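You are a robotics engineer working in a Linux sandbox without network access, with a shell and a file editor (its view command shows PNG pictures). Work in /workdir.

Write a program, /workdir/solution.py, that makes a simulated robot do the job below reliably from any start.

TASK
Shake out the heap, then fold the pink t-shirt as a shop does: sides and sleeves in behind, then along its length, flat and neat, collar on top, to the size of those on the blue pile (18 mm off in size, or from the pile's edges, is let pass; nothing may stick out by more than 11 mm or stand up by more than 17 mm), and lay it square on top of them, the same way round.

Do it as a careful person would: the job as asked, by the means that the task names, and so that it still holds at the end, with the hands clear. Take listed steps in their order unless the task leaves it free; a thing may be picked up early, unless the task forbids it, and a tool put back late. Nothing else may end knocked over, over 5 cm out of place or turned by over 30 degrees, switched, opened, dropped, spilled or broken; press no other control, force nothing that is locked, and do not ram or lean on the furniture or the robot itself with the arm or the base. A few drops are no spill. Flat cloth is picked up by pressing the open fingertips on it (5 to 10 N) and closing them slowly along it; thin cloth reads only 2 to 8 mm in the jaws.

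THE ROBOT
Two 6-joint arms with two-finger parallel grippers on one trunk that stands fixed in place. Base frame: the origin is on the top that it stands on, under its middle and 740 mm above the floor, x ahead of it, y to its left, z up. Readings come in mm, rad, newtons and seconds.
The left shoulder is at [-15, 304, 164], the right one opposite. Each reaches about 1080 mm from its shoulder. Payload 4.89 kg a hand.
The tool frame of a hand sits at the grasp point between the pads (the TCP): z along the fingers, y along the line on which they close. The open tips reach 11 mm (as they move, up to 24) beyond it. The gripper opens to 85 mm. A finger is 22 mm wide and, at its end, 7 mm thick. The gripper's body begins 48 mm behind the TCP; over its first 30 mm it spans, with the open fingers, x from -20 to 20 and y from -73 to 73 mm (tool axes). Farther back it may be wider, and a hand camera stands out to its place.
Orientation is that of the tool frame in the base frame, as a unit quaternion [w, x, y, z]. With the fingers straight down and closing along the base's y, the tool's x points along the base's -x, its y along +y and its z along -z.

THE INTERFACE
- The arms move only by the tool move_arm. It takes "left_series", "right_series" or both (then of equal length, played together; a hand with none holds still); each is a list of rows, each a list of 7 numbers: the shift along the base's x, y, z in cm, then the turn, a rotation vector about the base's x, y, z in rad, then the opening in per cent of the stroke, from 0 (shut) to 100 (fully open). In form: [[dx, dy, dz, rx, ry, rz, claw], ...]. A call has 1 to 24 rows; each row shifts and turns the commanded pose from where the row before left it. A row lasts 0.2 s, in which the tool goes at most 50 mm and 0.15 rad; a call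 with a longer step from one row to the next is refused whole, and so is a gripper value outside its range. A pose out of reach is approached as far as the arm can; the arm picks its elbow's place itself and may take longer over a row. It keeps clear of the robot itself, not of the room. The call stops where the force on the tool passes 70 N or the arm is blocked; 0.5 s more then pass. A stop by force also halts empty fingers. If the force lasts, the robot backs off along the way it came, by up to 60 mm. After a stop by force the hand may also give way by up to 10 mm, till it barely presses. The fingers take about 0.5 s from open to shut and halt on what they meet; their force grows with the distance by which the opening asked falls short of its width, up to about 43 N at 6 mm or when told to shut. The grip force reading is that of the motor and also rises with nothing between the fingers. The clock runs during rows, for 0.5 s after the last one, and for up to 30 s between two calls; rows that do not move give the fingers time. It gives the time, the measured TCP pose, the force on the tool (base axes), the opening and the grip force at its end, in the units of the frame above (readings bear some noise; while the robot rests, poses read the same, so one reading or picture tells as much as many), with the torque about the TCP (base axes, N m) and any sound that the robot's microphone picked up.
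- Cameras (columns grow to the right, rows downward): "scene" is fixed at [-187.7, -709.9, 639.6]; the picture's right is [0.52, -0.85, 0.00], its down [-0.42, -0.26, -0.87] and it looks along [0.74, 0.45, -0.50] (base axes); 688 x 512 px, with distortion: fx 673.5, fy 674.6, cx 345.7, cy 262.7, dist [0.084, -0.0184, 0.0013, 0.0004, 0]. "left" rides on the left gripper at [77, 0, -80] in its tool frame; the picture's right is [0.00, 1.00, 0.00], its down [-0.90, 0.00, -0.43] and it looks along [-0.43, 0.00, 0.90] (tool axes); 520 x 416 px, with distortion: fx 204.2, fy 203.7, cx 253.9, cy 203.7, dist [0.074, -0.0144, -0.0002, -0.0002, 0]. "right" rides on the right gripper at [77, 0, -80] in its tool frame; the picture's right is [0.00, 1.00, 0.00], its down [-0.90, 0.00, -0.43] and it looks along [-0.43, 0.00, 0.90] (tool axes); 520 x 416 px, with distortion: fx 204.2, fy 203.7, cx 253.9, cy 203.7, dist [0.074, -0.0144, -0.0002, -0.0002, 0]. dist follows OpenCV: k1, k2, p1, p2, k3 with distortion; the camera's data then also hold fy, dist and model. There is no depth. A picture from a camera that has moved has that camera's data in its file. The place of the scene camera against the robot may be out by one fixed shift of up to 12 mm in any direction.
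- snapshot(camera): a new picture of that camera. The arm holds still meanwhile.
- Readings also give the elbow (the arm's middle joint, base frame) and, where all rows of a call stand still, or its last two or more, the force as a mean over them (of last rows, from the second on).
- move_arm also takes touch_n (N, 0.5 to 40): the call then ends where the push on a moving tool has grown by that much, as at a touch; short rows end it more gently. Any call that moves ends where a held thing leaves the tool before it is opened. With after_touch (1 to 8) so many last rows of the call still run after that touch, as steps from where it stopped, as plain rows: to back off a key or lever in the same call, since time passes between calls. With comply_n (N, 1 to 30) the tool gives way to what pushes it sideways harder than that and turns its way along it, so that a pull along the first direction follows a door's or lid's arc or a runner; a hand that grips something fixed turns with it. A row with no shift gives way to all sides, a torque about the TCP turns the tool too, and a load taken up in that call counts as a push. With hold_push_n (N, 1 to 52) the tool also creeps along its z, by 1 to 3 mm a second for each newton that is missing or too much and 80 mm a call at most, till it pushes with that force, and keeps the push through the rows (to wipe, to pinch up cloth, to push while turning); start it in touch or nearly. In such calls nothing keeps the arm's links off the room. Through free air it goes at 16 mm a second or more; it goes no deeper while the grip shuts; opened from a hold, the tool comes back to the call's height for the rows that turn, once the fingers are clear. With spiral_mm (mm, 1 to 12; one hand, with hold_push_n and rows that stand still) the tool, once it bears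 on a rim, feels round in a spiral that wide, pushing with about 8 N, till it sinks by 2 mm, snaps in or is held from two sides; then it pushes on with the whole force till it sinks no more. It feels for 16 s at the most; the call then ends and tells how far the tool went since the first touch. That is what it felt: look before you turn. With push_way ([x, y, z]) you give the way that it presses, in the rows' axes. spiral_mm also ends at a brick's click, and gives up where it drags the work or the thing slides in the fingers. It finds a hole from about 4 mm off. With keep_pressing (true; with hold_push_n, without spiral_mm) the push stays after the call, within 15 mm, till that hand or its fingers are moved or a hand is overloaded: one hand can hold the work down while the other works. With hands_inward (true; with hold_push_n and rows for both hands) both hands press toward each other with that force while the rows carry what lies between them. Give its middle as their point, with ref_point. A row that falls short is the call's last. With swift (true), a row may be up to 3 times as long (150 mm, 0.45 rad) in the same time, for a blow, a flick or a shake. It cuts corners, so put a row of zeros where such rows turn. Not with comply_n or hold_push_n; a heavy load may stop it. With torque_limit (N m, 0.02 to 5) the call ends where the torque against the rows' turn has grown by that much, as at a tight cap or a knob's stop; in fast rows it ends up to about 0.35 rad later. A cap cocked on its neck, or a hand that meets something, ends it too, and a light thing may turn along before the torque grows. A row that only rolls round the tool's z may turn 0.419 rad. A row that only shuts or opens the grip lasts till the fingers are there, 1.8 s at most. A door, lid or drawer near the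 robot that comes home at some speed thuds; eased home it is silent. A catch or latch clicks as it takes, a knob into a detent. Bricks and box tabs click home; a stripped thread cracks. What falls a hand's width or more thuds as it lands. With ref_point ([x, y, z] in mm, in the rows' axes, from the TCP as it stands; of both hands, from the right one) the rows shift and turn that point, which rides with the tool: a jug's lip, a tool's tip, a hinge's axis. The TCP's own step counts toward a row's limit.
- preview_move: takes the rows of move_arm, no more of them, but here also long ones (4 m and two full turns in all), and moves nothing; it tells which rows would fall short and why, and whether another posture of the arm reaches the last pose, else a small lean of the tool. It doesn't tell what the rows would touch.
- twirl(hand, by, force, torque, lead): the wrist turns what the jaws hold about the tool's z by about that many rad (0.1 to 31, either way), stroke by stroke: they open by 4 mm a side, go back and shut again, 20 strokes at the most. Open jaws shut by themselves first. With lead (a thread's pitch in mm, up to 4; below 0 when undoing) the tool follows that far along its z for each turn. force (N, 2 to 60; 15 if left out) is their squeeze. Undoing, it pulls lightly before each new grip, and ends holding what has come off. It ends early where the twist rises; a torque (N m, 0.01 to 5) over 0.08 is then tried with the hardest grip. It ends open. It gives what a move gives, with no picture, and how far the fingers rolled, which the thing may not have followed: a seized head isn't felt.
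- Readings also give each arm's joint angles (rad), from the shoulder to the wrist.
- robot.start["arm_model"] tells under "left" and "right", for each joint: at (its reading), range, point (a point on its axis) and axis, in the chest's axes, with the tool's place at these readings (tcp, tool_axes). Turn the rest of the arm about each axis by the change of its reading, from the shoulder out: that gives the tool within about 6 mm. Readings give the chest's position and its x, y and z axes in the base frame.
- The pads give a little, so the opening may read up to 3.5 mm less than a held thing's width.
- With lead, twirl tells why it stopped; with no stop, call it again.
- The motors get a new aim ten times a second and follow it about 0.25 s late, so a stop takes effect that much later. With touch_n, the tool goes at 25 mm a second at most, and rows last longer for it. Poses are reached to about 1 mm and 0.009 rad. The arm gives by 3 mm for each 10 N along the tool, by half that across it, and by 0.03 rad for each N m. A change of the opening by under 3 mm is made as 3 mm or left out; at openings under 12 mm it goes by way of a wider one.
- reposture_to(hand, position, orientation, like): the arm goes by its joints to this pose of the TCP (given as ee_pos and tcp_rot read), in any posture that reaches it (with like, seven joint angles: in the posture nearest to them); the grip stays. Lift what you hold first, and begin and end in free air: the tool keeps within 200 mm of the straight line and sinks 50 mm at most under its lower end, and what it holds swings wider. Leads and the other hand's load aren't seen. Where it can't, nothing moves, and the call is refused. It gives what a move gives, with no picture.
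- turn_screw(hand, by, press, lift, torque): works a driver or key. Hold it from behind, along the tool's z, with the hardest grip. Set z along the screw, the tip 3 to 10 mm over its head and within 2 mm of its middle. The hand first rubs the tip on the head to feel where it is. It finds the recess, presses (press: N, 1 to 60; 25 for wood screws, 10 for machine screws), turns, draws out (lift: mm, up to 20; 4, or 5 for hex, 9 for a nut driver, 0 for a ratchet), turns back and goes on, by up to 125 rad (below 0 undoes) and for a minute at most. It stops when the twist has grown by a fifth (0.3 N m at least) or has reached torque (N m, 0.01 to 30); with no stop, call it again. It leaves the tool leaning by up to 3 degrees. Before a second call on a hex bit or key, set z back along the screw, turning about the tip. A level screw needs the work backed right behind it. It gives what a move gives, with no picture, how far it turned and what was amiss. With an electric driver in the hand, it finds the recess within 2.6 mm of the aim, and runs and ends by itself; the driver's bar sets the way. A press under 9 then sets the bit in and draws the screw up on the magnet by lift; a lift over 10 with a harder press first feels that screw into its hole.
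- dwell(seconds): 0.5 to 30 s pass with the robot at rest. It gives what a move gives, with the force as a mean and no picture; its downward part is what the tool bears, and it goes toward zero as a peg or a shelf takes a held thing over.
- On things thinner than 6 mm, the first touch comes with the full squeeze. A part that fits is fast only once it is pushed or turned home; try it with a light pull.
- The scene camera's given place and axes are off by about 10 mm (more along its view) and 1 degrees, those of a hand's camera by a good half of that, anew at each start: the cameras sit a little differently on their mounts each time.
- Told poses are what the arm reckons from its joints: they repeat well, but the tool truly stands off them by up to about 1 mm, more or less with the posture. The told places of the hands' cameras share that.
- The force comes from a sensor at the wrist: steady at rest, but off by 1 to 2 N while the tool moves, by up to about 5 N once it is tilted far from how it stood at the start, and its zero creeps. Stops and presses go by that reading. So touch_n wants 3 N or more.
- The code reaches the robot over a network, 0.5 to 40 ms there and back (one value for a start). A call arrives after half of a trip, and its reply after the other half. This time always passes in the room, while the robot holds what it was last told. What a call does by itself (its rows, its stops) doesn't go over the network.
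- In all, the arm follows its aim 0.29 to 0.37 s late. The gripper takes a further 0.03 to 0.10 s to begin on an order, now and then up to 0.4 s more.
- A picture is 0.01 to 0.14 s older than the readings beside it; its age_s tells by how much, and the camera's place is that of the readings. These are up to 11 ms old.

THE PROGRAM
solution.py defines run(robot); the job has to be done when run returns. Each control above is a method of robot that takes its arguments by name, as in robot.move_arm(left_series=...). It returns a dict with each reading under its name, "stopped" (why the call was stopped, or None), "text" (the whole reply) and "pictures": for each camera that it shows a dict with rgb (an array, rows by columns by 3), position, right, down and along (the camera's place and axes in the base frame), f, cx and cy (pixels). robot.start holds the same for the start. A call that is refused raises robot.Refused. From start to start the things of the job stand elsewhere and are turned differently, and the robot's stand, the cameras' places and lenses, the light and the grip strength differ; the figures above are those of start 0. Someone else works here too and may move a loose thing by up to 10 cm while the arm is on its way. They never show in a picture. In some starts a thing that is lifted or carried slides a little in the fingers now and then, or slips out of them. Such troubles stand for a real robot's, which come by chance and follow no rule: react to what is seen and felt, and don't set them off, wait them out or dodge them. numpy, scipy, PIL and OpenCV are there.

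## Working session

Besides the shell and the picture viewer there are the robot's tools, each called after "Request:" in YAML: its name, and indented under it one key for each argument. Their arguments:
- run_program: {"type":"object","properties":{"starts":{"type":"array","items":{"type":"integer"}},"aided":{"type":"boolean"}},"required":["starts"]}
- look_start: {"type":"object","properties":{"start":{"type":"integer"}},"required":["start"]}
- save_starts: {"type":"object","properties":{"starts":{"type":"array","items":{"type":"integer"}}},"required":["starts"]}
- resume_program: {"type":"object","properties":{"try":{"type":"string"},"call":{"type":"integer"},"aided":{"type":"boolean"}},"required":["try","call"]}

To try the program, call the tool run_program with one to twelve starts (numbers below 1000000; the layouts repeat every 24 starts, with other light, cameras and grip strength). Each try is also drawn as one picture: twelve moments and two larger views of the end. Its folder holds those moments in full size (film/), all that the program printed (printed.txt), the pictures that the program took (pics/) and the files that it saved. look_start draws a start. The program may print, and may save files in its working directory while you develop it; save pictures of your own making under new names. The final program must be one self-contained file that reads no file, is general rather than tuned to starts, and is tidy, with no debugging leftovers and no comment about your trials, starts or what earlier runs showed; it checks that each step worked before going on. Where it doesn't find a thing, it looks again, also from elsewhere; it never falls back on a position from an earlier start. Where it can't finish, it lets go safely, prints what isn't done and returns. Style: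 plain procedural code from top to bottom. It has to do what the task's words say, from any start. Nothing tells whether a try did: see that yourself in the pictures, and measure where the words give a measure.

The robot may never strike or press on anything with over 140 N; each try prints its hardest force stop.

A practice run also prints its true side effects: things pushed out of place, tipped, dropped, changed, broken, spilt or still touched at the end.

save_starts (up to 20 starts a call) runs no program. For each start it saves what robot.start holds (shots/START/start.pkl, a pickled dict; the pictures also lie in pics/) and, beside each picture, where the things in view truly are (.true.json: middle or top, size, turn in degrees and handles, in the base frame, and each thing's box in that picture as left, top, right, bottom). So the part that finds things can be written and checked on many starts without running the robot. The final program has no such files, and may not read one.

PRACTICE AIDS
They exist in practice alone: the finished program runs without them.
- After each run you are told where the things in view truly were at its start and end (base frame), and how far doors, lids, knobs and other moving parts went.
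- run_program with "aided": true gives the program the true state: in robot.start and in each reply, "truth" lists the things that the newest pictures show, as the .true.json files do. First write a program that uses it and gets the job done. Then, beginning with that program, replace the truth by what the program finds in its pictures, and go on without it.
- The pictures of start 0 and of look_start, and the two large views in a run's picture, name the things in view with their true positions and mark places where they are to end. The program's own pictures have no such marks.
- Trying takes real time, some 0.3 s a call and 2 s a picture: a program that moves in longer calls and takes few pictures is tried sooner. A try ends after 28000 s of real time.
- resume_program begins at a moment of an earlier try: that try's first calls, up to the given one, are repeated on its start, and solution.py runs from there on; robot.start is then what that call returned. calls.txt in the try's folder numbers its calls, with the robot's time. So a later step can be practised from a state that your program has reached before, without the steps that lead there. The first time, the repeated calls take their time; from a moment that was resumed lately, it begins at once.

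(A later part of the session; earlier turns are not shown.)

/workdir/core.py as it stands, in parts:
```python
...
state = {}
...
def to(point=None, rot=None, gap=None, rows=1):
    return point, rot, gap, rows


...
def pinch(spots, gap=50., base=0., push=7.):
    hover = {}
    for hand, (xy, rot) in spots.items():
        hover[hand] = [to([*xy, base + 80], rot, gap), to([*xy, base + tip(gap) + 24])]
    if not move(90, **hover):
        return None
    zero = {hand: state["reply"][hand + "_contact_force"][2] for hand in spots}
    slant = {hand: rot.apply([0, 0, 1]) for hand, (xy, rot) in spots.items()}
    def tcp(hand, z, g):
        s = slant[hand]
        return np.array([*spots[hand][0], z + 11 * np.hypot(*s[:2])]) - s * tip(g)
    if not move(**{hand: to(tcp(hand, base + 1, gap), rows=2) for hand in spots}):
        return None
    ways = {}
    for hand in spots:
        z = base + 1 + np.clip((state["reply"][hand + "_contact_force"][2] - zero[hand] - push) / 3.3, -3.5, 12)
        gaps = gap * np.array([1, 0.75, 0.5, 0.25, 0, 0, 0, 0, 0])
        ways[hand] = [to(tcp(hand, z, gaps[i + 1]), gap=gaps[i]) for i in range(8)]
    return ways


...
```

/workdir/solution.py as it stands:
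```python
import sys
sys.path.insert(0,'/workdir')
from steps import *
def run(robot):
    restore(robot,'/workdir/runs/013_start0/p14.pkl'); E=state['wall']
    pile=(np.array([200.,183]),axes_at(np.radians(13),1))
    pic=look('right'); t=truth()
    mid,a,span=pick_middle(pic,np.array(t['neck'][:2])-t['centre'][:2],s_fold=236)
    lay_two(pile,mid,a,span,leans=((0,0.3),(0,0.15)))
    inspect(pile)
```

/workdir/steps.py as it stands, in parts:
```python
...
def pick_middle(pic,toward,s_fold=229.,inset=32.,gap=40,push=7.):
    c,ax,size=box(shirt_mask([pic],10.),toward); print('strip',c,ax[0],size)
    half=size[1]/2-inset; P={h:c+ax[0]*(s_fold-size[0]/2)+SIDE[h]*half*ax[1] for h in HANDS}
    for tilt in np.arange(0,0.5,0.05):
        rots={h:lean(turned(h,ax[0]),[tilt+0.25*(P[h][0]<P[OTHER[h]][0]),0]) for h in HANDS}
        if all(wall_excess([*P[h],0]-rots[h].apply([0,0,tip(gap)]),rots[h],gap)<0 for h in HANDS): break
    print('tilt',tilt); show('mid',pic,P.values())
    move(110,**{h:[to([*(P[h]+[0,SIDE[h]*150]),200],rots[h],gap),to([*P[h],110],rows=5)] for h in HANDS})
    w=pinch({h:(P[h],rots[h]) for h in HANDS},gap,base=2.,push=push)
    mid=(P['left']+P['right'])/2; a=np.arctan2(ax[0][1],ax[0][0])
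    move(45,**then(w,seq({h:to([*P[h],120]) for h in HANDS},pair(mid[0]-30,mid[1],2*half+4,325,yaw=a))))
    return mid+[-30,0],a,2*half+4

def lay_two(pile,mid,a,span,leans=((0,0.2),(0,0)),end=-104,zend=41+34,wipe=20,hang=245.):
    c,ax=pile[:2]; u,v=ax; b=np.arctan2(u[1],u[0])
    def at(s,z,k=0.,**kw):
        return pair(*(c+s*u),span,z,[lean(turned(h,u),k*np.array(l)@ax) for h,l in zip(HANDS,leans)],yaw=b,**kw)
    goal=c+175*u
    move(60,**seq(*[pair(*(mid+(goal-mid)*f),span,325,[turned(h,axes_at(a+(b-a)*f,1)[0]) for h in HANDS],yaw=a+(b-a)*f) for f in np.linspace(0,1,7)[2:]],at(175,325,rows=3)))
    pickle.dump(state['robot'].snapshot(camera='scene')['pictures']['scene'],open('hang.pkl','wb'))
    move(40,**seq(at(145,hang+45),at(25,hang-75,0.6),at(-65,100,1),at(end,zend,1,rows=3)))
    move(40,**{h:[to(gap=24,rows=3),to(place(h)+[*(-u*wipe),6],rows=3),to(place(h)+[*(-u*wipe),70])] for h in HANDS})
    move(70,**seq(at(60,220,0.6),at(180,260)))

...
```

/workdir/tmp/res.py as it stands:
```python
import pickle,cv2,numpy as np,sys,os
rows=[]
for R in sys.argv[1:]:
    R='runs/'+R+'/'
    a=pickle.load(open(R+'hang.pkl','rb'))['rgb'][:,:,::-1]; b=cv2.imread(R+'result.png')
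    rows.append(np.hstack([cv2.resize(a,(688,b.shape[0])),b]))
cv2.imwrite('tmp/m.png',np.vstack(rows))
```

View /workdir/tmp/m.png

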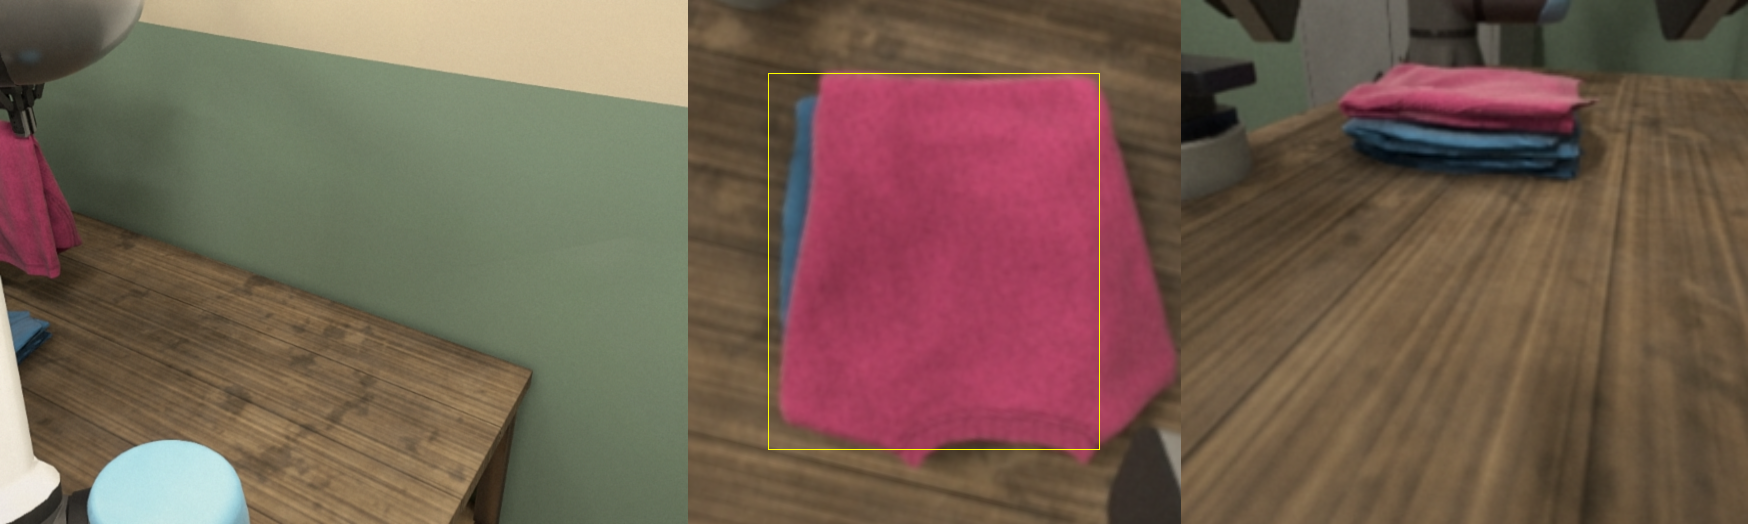

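```bash
cd /workdir; python - <<'EOF'
s=open('core.py').read()
s=s.replace('''        gaps = gap * np.array([1, 0.75, 0.5, 0.25, 0, 0, 0, 0, 0])
        ways[hand] = [to(tcp(hand, z, gaps[i + 1]), gap=gaps[i]) for i in range(8)]''','''        gaps = gap * np.array([1, 0.75, 0.5, 0.25, 0, 0, 0])
        ways[hand] = [to(tcp(hand, z, gaps[i + 1]) + [0, 0, 0.6 * (i % 2)], gap=gaps[i]) for i in range(6)]''')
open('core.py','w').write(s)
s=open('steps.py').read()
s=s.replace("    pickle.dump(state['robot'].snapshot(camera='scene')['pictures']['scene'],open('hang.pkl','wb'))\n","    snap('hang')\n")
s=s.replace("    return mid+[-30,0],a,2*half+4","    snap('lift'); return mid+[-30,0],a,2*half+4")
s+='''
def snap(name):
    ims=[state['robot'].snapshot(camera=c)['pictures'][c]['rgb'][:,:,::-1] for c in ('scene','left','right')]
    cv2.imwrite(name+'.png',np.hstack([ims[0][:416,:440],ims[1][:,60:460],ims[2][:,60:460]]))
'''
open('steps.py','w').write(s)
open('tmp/res.py','w').write('''import cv2,numpy as np,sys,os
ims=[cv2.imread(f'runs/{sys.argv[1]}/{n}.png') for n in (sys.argv[2:] or ('lift','hang','result'))]
W=max(i.shape[1] for i in ims)
cv2.imwrite('tmp/m.png',np.vstack([np.pad(i,((0,0),(0,W-i.shape[1]),(0,0))) for i in ims]))
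''')
s=open('solution.py').read()
s=s.replace("s_fold=236)","s_fold=236,inset=18,gap=44,push=9)").replace("leans=((0,0.3),(0,0.15))","leans=((0,0.25),(0,0))")
open('solution.py','w').write(s)
EOF
```

```text
(no output)
```

Request:
resume_program:
  try: "013_start0"
  call: 48
  aided: true

```text
start 0: the program ran to its end; ended at 144 s after 20 calls; force stops 0; side effects: none; picture: runs/022_start0/film.png
truly, at the start (base frame, mm): pink t-shirt middle [429.0, -371.0, 35.0], its own corners (two of the hem, then the upper outer ends) [[349.0, -359.0, 2.0], [426.0, -348.0, 1.0], [435.0, -471.0, 1.0], [376.0, -292.0, 3.0]], the middle of its top edge [516.0, -432.0, 2.0], 17% lying open
truly, at the end (base frame, mm): pink t-shirt middle [194.0, 213.0, 49.0], its own corners (two of the hem, then the upper outer ends) [[323.0, 104.0, 47.0], [230.0, 353.0, 2.0], [291.0, 267.0, 47.0], [269.0, 206.0, 47.0]], the middle of its top edge [296.0, 242.0, 51.0], 31% lying open; folded blue t-shirt middle [201.0, 184.0, 31.0], turned -77.0 degrees; folded blue t-shirt middle [211.0, 197.0, 10.0], turned -80.0 degrees
strip [470.  16.] [0. 1.] [486.8 200.9]
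tilt 0.25
```

```bash
cd /workdir; cut -c1-300 runs/022_start0/log.txt; rm tmp/m.png; python tmp/res.py 022_start0
```

```text
TRUTH 21 {'centre': [470.0, 31.0, 8.0], 'top_z': 29.0, 'own_corners': [[523.0, -227.0, 2.0], [453.0, -205.0, 2.0], [557.0, 144.0, 1.0], [435.0, 169.0, 6.0]], 'lies_open': 0.48, 'neck': [462.0, 241.0, 2.0]}
[5s t=119.2] L[387   9 110] F[-0.3  0.1 -0.5] w44.7 g0.1 R[553   8 109] F[-0.8  0.1  0.5] w44.1 g0.2 
[7s t=120.3] L[387   9  47] F[-0.7  0.  -0.8] w44.7 g0.0 R[553   8  47] F[-0.8  0.4 -0.1] w44.1 g0.0 
[14s t=121.4] L[377   9  28] F[0.4 0.  1.8] w44.7 g0.2 R[548   8  27] F[0.3 0.3 1.6] w44.1 g0.2 
[59s t=126.3] L[355  10 325] F[ 0.  -0.2 -1.2] w4.3 g42.7 R[525   8 325] F[-0.3  0.6 -0.9] w2.3 g29.7 
[92s t=130.1] L[351 304 325] F[-0.1 -0.6 -0.9] w4.1 g42.9 R[390 140 325] F[-0.1 -0.3 -0.2] w2.3 g29.1 
[125s t=133.6] L[ 80 242  76] F[ 3.1 -0.9  4.2] w4.3 g42.5 R[119  78  75] F[1.8 1.4 2.3] w2.3 g28.9 
[151s t=136.4] L[ 59 238 145] F[ 0.8 -0.1 -0.7] w24.4 g0.1 R[ 99  73 145] F[-0.3  0.1 -0.8] w24.4 g0.1 
[153s t=138.1] L[356 306 261] F[-0.3  0.3 -0.4] w24.4 g0.1 R[396 142 259] F[ 0.3  0.5 -0.4] w24.4 g0.1 
[157s t=141.3] L[129 810 400] F[0.  0.1 0. ] w85.3 g0.0 R[231 184 330] F[ 0.6 -1.5 -0.4] w85.3 g0.1 
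TRUTH 22 {'centre': [194.0, 213.0, 49.0], 'top_z': 87.0, 'own_corners': [[323.0, 104.0, 47.0], [230.0, 353.0, 2.0], [291.0, 267.0, 47.0], [269.0, 206.0, 47.0]], 'lies_open': 0.31, 'neck': [296.0, 242.0, 51.0]}
[161s t=144.1] L[130 810 400] F[0.5 0.1 0.4] w85.3 g0.0 R[ 331 -150  169] F[ 0.8 -1.4 -0.1] w85.3 g0.0 
TRUTH 23 {'centre': [194.0, 213.0, 49.0], 'top_z': 87.0, 'own_corners': [[323.0, 104.0, 47.0], [230.0, 353.0, 2.0], [291.0, 267.0, 47.0], [269.0, 206.0, 47.0]], 'lies_open': 0.31, 'neck': [296.0, 242.0, 51.0]}
```

View /workdir/tmp/m.png

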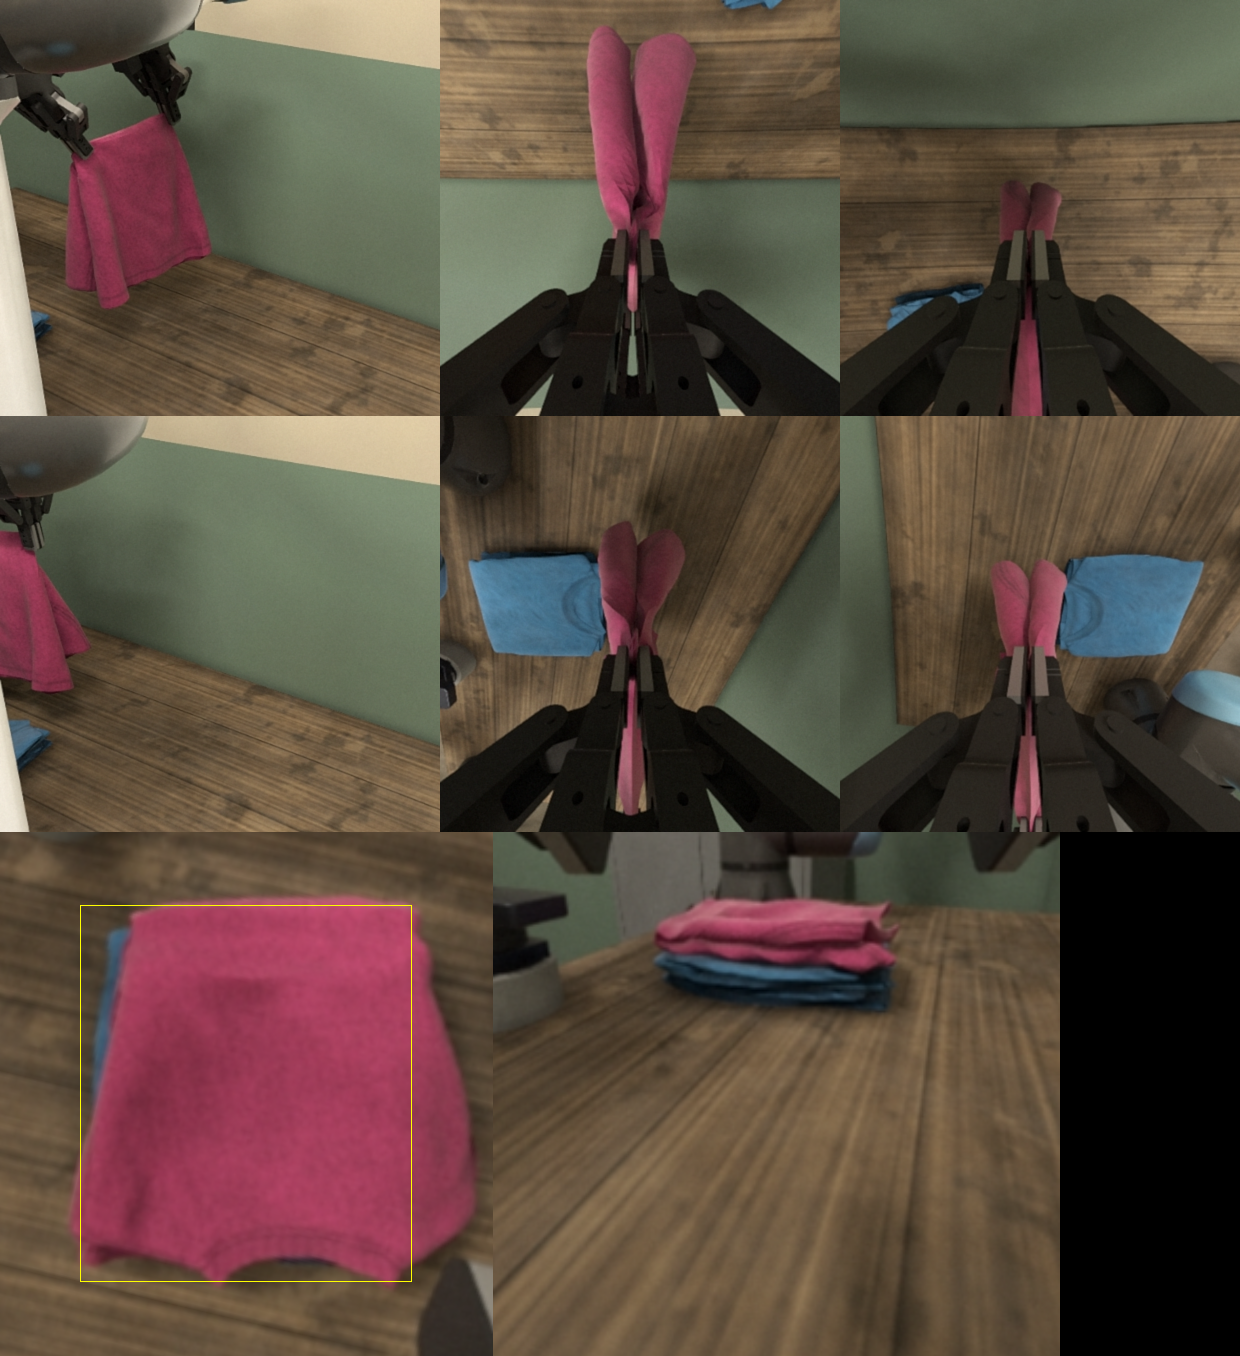

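```bash
cd /workdir; ls; wc -l core.py dbg.py steps.py solution.py; cat core.py
```

```text
__pycache__
core.py
dbg.py
dev.py
pics
runs
shots
solution.py
start0
steps.py
tmp
  375 core.py
   38 dbg.py
  193 steps.py
   10 solution.py
  616 total
import re

import cv2
import numpy as np
from scipy.optimize import least_squares
from scipy.spatial.transform import Rotation as Rot

HANDS = ("left", "right")
SIDE = {"left": 1, "right": -1}
OTHER = {"left": "right", "right": "left"}
BASE = {"left": np.array([60., 420.]), "right": np.array([60., -420.])}
QUARTER = np.pi / 2
CELL = 2.
ORIGIN = np.array([-140., -660.])
GRID = np.stack(np.meshgrid(np.arange(ORIGIN[0], 760, CELL), np.arange(ORIGIN[1], 680, CELL), indexing="ij"), -1)

state = {}


def note(*args):
    pass


def unit(v):
    return np.asarray(v, float) / max(np.linalg.norm(v), 1e-9)


def down(yaw=0., pitch=0.):
    return Rot.from_euler("ZY", [yaw, pitch]) * Rot.from_rotvec([0, np.pi, 0])


def lean(rot, toward):
    """Tips the tool so that its fingers point toward [x, y], by that vector's length in rad."""
    return Rot.from_rotvec([toward[1], -toward[0], 0]) * rot


def inward(hand, pitch=0.):
    return down(-SIDE[hand] * QUARTER, pitch)


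def measured(hand):
    w, x, y, z = state["reply"][hand + "_tcp_rot"]
    return np.array(state["reply"][hand + "_ee_pos"], float), Rot.from_quat([x, y, z, w])


def place(hand):
    return state["aim"][hand][0].copy()


def to(point=None, rot=None, gap=None, rows=1):
    return point, rot, gap, rows


def plan(ways, step):
    ways = {hand: way if isinstance(way, list) else [way] for hand, way in ways.items()}
    poses = {hand: [(*state["aim"][hand], state["gap"][hand])] for hand in ways}
    for k in range(max(map(len, ways.values()))):
        legs, count = {}, 1
        for hand, way in ways.items():
            p0, r0, g0 = poses[hand][-1]
            p, r, g, rows = way[k] if k < len(way) else to()
            shift = np.zeros(3) if p is None else np.array(p, float) - p0
            twist = (r0 * inward(hand).inv()).as_rotvec()
            turn = np.zeros(3) if r is None else (r * inward(hand).inv()).as_rotvec() - twist
            legs[hand] = p0, twist, shift, turn, g0 if g is None else g
            count = max(count, rows, np.linalg.norm(shift) / step, np.linalg.norm(turn) / (0.0029 * max(step, 48)))
        count = int(np.ceil(count))
        for hand, (p0, twist, shift, turn, gap) in legs.items():
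            poses[hand] += [(p0 + shift * i / count, Rot.from_rotvec(twist + turn * i / count) * inward(hand), gap)
                            for i in range(1, count + 1)]
    return {hand: path[1:] for hand, path in poses.items()}


def rows_for(hand, path):
    rows, (p0, r0) = [], state["aim"][hand]
    for p, r, gap in path:
        if np.linalg.norm(p - p0) < 0.05:
            p = p + [0, 0, 0.1]
        rows.append([*((p - p0) / 10).tolist(), *(r * r0.inv()).as_rotvec().tolist(), float(np.clip(gap / 0.85, 0, 100))])
        p0, r0 = p, r
    return rows, (p0, r0)


def move(step=45., touch=None, **ways):
    paths = plan(ways, step)
    options = {"touch_n": touch} if touch else {}
    while any(paths.values()):
        series, ends = {}, {}
        for hand, path in paths.items():
            series[hand + "_series"], ends[hand] = rows_for(hand, path[:24])
        rows = np.array(list(series.values()))
        swift = np.linalg.norm(rows[..., :3], axis=2).max() > 4.95 or np.linalg.norm(rows[..., 3:6], axis=2).max() > 0.148
        reply = state["reply"] = state["robot"].move_arm(**series, **options, swift=bool(swift))
        note(reply)
        row = re.search(r"stopped in row (\d+)", reply["text"])
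        done = min(int(row.group(1)) if row else 24, rows.shape[1])
        state["gap"].update({hand: path[done - 1][2] for hand, path in paths.items()})
        if reply["stopped"] or "out of reach" in reply["text"]:
            state["aim"] = {hand: measured(hand) for hand in HANDS}
            if "near the other arm" in reply["text"] and step > 8:
                step = min(step / 2, 20)
            elif "left the tool" not in reply["text"]:
                return False
            rest = {hand: [to(*pose) for pose in path[done - 1:]] for hand, path in paths.items()}
            paths = plan(rest, step * 1.05)
        else:
            state["aim"].update(ends)
            paths = {hand: path[24:] for hand, path in paths.items()}
    return True


def tip(gap):
    return np.sqrt(57.15 ** 2 - (gap / 2 - 6) ** 2) - 33.65


def pinch(spots, gap=50., base=0., push=7.):
    hover = {}
    for hand, (xy, rot) in spots.items():
        hover[hand] = [to([*xy, base + 80], rot, gap), to([*xy, base + tip(gap) + 24])]
    if not move(90, **hover):
        return None
    zero = {hand: state["reply"][hand + "_contact_force"][2] for hand in spots}
    slant = {hand: rot.apply([0, 0, 1]) for hand, (xy, rot) in spots.items()}
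    def tcp(hand, z, g):
        s = slant[hand]
        return np.array([*spots[hand][0], z + 11 * np.hypot(*s[:2])]) - s * tip(g)
    if not move(**{hand: to(tcp(hand, base + 1, gap), rows=2) for hand in spots}):
        return None
    ways = {}
    for hand in spots:
        z = base + 1 + np.clip((state["reply"][hand + "_contact_force"][2] - zero[hand] - push) / 3.3, -3.5, 12)
        gaps = gap * np.array([1, 0.75, 0.5, 0.25, 0, 0, 0])
        ways[hand] = [to(tcp(hand, z, gaps[i + 1]) + [0, 0, 0.6 * (i % 2)], gap=gaps[i]) for i in range(6)]
    return ways


def look(hand):
    pic = state["robot"].snapshot(camera=hand)["pictures"][hand]
    pic["hand"] = hand
    return pic


def camera(pic, mount=None):
    mount = state["mount"][pic["hand"]] if mount is None else mount
    axes = np.array([pic["right"], pic["down"], pic["along"]])
    return pic["position"] + mount[:3] @ axes, Rot.from_rotvec(mount[3:]).as_matrix() @ axes


def from_above(pic, image, z=0., grid=GRID):
    origin, axes = camera(pic)
    q = (np.dstack([grid, np.full(grid.shape[:2], z)]) - origin) @ axes.T
    x, y = (q[..., i] / np.maximum(q[..., 2], 1e-3) for i in (0, 1))
    k1, k2, p1, p2, k3 = pic["dist"]
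    r2 = np.minimum(x * x + y * y, 3.5)
    bend = 1 + k1 * r2 + k2 * r2 ** 2 + k3 * r2 ** 3
    u = pic["f"] * (x * bend + 2 * p1 * x * y + p2 * (r2 + 2 * x * x)) + pic["cx"]
    v = pic["fy"] * (y * bend + p1 * (r2 + 2 * y * y) + 2 * p2 * x * y) + pic["cy"]
    return cv2.remap(image, np.float32(u), np.float32(v), cv2.INTER_LINEAR)


def colours(pic):
    r, g, b = cv2.split(cv2.GaussianBlur(np.float32(pic["rgb"]), (0, 0), 0.7))
    total = r + g + b + 30
    return {"pink": (r + b - 2 * g) / total, "blue": (b - r) / total, "warm": (r - g) / total}


def table_detail(pic):
    hue = colours(pic)
    bare = np.float32((hue["pink"] < 0.1) & (hue["blue"] < 0.05))
    bare[int(pic["cy"]) + 25:] = 0
    grey = np.log(from_above(pic, np.float32(pic["rgb"]).sum(2)) + 30)
    usable = cv2.erode(np.uint8(from_above(pic, bare) > 0.99), np.ones((49, 49), np.uint8)) > 0
    return cv2.GaussianBlur(grey, (0, 0), 1.2) - cv2.GaussianBlur(grey, (0, 0), 5), usable


def same_spots(first, second, half=20, search=16):
    (a, usable_a), (b, usable_b), far, found = first, second, half + search, []
    for r in range(90, a.shape[0] - far, 24):
        for c in range(far, a.shape[1] - far, 24):
            if not (usable_a[r, c] and usable_b[r, c]):
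                continue
            score = cv2.matchTemplate(b[r - far:r + far + 1, c - far:c + far + 1],
                                      a[r - half:r + half + 1, c - half:c + half + 1], cv2.TM_CCOEFF_NORMED)
            u, v = np.unravel_index(score.argmax(), score.shape)
            if score[u, v] < 0.7 or min(u, v) < 1 or max(u, v) >= 2 * search:
                continue
            s = score[u - 1:u + 2, v - 1:v + 2].astype(float)
            mixed = (s[2, 2] + s[0, 0] - s[0, 2] - s[2, 0]) / 4
            curve = np.array([[s[2, 1] + s[0, 1] - 2 * s[1, 1], mixed], [mixed, s[1, 2] + s[1, 0] - 2 * s[1, 1]]])
            if np.linalg.eigvalsh(curve).max() < -0.01:
                shift = np.array([u, v]) - search - np.linalg.solve(curve, [s[2, 1] - s[0, 1], s[1, 2] - s[1, 0]]) / 2
                found.append([[*GRID[r, c], 0], [*(GRID[r, c] + shift * CELL), 0]])
    return np.reshape(found, (-1, 2, 3))


def calibrate(pics):
    details, pairs = [table_detail(pic) for pic in pics], []
    for i in range(len(pics)):
        for j in range(i):
            spots = same_spots(details[i], details[j])
            pairs.append([(pic, (spots[:, k] - camera(pic)[0]) @ camera(pic)[1].T)
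                          for k, pic in enumerate((pics[i], pics[j]))])

    def mounts(x):
        return dict(zip(HANDS, x.reshape(2, 6) * [5, 5, 5, 0.01, 0.01, 0.01]))

    def errors(x):
        out = [0.7 * x]
        for pair in pairs:
            hits = []
            for pic, rays in pair:
                origin, axes = camera(pic, mounts(x)[pic["hand"]])
                rays = rays @ axes
                hits.append(origin[:2] - rays[:, :2] * origin[2] / rays[:, 2:])
            out.append((hits[0] - hits[1]).ravel())
        return np.concatenate(out)

    rough = least_squares(errors, np.zeros(12), loss="soft_l1").x
    fit = least_squares(errors, rough, loss="cauchy")
    state["mount"] = mounts(fit.x)
    return len(fit.fun), np.median(np.abs(fit.fun))


def find_wall(pics):
    steps = 0
    for pic in pics:
        hue = colours(pic)
        warm = cv2.GaussianBlur(from_above(pic, hue["warm"]), (0, 0), 1.5)
        seen = cv2.erode(np.uint8(from_above(pic, np.float32(hue["pink"] < 0.1)) > 0.99), np.ones((15, 15), np.uint8))
        steps = steps + np.clip(np.roll(warm, 3, 0) - np.roll(warm, -3, 0), -0.05, 0.05) * seen
    score = np.convolve(steps[:, np.abs(GRID[0, :, 1]) < 450].mean(1), np.ones(5), "same")
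    xs = GRID[:, 0, 0]
    return xs[np.argmax(score * (xs > 420))]


def shirt_mask(pics, z=4.):
    mask = np.any([from_above(pic, colours(pic)["pink"], z) > 0.15 for pic in pics], 0)
    mask = cv2.morphologyEx(np.uint8(mask), cv2.MORPH_OPEN, np.ones((3, 3), np.uint8))
    count, labels, stats, _ = cv2.connectedComponentsWithStats(mask)
    if count < 2:
        return mask > 0
    return labels == 1 + np.argmax(stats[1:, cv2.CC_STAT_AREA])


def outline(mask):
    contours, _ = cv2.findContours(np.uint8(mask), cv2.RETR_EXTERNAL, cv2.CHAIN_APPROX_NONE)
    return max(contours, key=len)[:, 0, ::-1] * CELL + ORIGIN


HALF_SHIRT = np.array([[0, 0], [0, 174], [285, 174], [272, 212], [356, 266], [428, 149], [470, 56], [452, 0]], float)


def sample(image, points):
    cells = np.float32((points - ORIGIN) / CELL).reshape(-1, points.shape[-2], 2)
    return cv2.remap(image, cells[..., 1], cells[..., 0], cv2.INTER_LINEAR).reshape(points.shape[:-1])


def depth_inside(mask):
    inside, outside = (cv2.distanceTransform(np.uint8(m), cv2.DIST_L2, 5) for m in (mask, ~mask))
    return CELL * np.where(mask, inside - 0.5, 0.5 - outside).astype(np.float32)


def rim(corners, spacing=12.):
    points, normals = [], []
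    for a, b in zip(corners[:-1], corners[1:]):
        count = max(1, round(np.linalg.norm(b - a) / spacing))
        points += [a + (b - a) * (i + 0.5) / count for i in range(count)]
        normals += [unit([a[1] - b[1], b[0] - a[0]])] * count
    return np.array(points), np.array(normals)


def axes_at(angle, side):
    c, s = np.cos(angle), np.sin(angle)
    return np.array([[c, s], [-s * side, c * side]])


def fit_far_half(mask):
    depth = depth_inside(mask)
    soft = np.clip(depth / 10, -1, 1)
    points, normals = rim(np.vstack([[0, 50], HALF_SHIRT[1:-1]]))
    middle = GRID[mask].mean(0)
    shifts = np.stack(np.meshgrid(np.arange(-120, 121, 8.), np.arange(-80, 81, 8.)), -1).reshape(-1, 1, 2)
    best = (-np.inf,)
    for side in (1, -1):
        for angle in -side * QUARTER + np.arange(-0.6, 0.61, 0.05):
            axes = axes_at(angle, side)
            origins = middle - 240 * axes[0] + shifts
            score = (sample(soft, origins + (points - 8 * normals) @ axes)
                     - sample(soft, origins + (points + 8 * normals) @ axes)).mean(1)
            if score.max() > best[0]:
                best = score.max(), side, [*origins[score.argmax(), 0], angle * 300]
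    side = best[1]
    fit = least_squares(lambda x: sample(depth, x[:2] + points @ axes_at(x[2] / 300, side)), best[2],
                        loss="cauchy", f_scale=4, diff_step=None, jac=lambda x: np.array(
                            [(sample(depth, (x + d)[:2] + points @ axes_at((x + d)[2] / 300, side))
                              - sample(depth, (x - d)[:2] + points @ axes_at((x - d)[2] / 300, side))) / 2
                             for d in np.eye(3)], float).T)
    return fit.x[:2], axes_at(fit.x[2] / 300, side), np.mean(np.abs(fit.fun) < 8)


def begin(robot):
    state.update(robot=robot, reply=robot.dwell(seconds=0.5), mount={hand: np.zeros(6) for hand in HANDS})
    state["aim"] = {hand: measured(hand) for hand in HANDS}
    state["gap"] = {hand: 85. if state["reply"][hand + "_width"] > 18 else 0. for hand in HANDS}


def survey():
    pics = []
    for left, right in (
            (to([400, 330, 420], inward("left", 0.2), 85), to([400, -180, 540], down(0, 0.25), 85)),
            (to([400, 180, 540], down(0, 0.25)), to([400, -330, 420], inward("right", 0.2))),
            (to([290, 170, 260], down(0, 0.4)), to([400, -220, 260], down(-0.6, 0.1))),
            (to([400, 150, 240], down(0.6, 0.1)), to([380, -330, 330], down(0, 0.44)))):
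        move(110, left=[left, to()], right=[right, to()])
        pics += [look(hand) for hand in HANDS]
    print("calibration", calibrate(pics))
    state["wall"] = find_wall(pics)
    return pics


def largest(mask):
    mask = cv2.morphologyEx(np.uint8(mask), cv2.MORPH_OPEN, np.ones((3, 3), np.uint8))
    count, labels, stats, _ = cv2.connectedComponentsWithStats(mask)
    return labels == 1 + np.argmax(stats[1:, cv2.CC_STAT_AREA]) if count > 1 else mask > 0


def match(mask, corners, middle, frames, reach=(120, 80)):
    """Fits a part of an outline to the mask; gives its origin, its axes and the share of it that fits."""
    depth = depth_inside(mask)
    soft = np.clip(depth / 10, -1, 1)
    points, normals = rim(np.asarray(corners, float))
    shifts = np.stack(np.meshgrid(*(np.arange(-r, r + 1, 8.) for r in reach)), -1).reshape(-1, 1, 2)
    centre, best = GRID[mask].mean(0), (-np.inf,)
    for angle, side in frames:
        axes = axes_at(angle, side)
        origins = centre - middle @ axes + shifts
        score = (sample(soft, origins + (points - 8 * normals) @ axes)
                 - sample(soft, origins + (points + 8 * normals) @ axes)).mean(1)
        if score.max() > best[0]:
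            best = score.max(), side, np.array([*origins[score.argmax(), 0], angle * 300])

    def misses(x):
        return sample(depth, x[:2] + points @ axes_at(x[2] / 300, best[1])).astype(float)

    fit = least_squares(misses, best[2], lambda x: np.transpose([(misses(x + d) - misses(x - d)) / 2 for d in np.eye(3)]),
                        loss="cauchy", f_scale=4)
    return fit.x[:2], axes_at(fit.x[2] / 300, best[1]), np.mean(np.abs(fit.fun) < 8)


def ring_darkness(pic, centre, axes, z, arc=(-1.2, 1.2)):
    """How much darker than the cloth round it the front neckband is, looked for near this centre."""
    grey = np.log(np.float32(pic["rgb"]).sum(2) + 10)
    turns = np.linspace(*arc, 25)
    ways = np.column_stack([-np.cos(turns), np.sin(turns)])
    best = -1.
    for s in range(-12, 13, 3):
        for t in range(-12, 13, 3):
            rings = centre + ([s, t] + np.array([44., 56, 58, 60, 71])[:, None, None] * ways) @ axes
            shade = from_above(pic, grey, z, rings)
            best = max(best, np.median(np.minimum(shade[0], shade[4]) - shade[1:4].mean(0)))
    return best


PILE_HALF = np.array([[-117, 0], [-113, 94], [-40, 104], [77, 106], [92, 100], [115, 92], [117, 0]], float)


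def find_pile(pic):
    mask = largest(from_above(pic, colours(pic)["blue"], 28.) > 0.08)
    if mask.sum() * CELL ** 2 < 25000:
        return None
    shape = np.vstack([PILE_HALF, PILE_HALF[-2::-1] * [1, -1]])
    fits = [match(mask, shape, np.zeros(2), [(quarter * QUARTER + a, 1) for a in np.arange(-0.8, 0.81, 0.08)], (32, 32))
            for quarter in range(4)]
    rings = [ring_darkness(pic, centre + 100 * axes[0], axes, 38.) for centre, axes, share in fits]
    return (*fits[np.argmax(rings)], rings)
```

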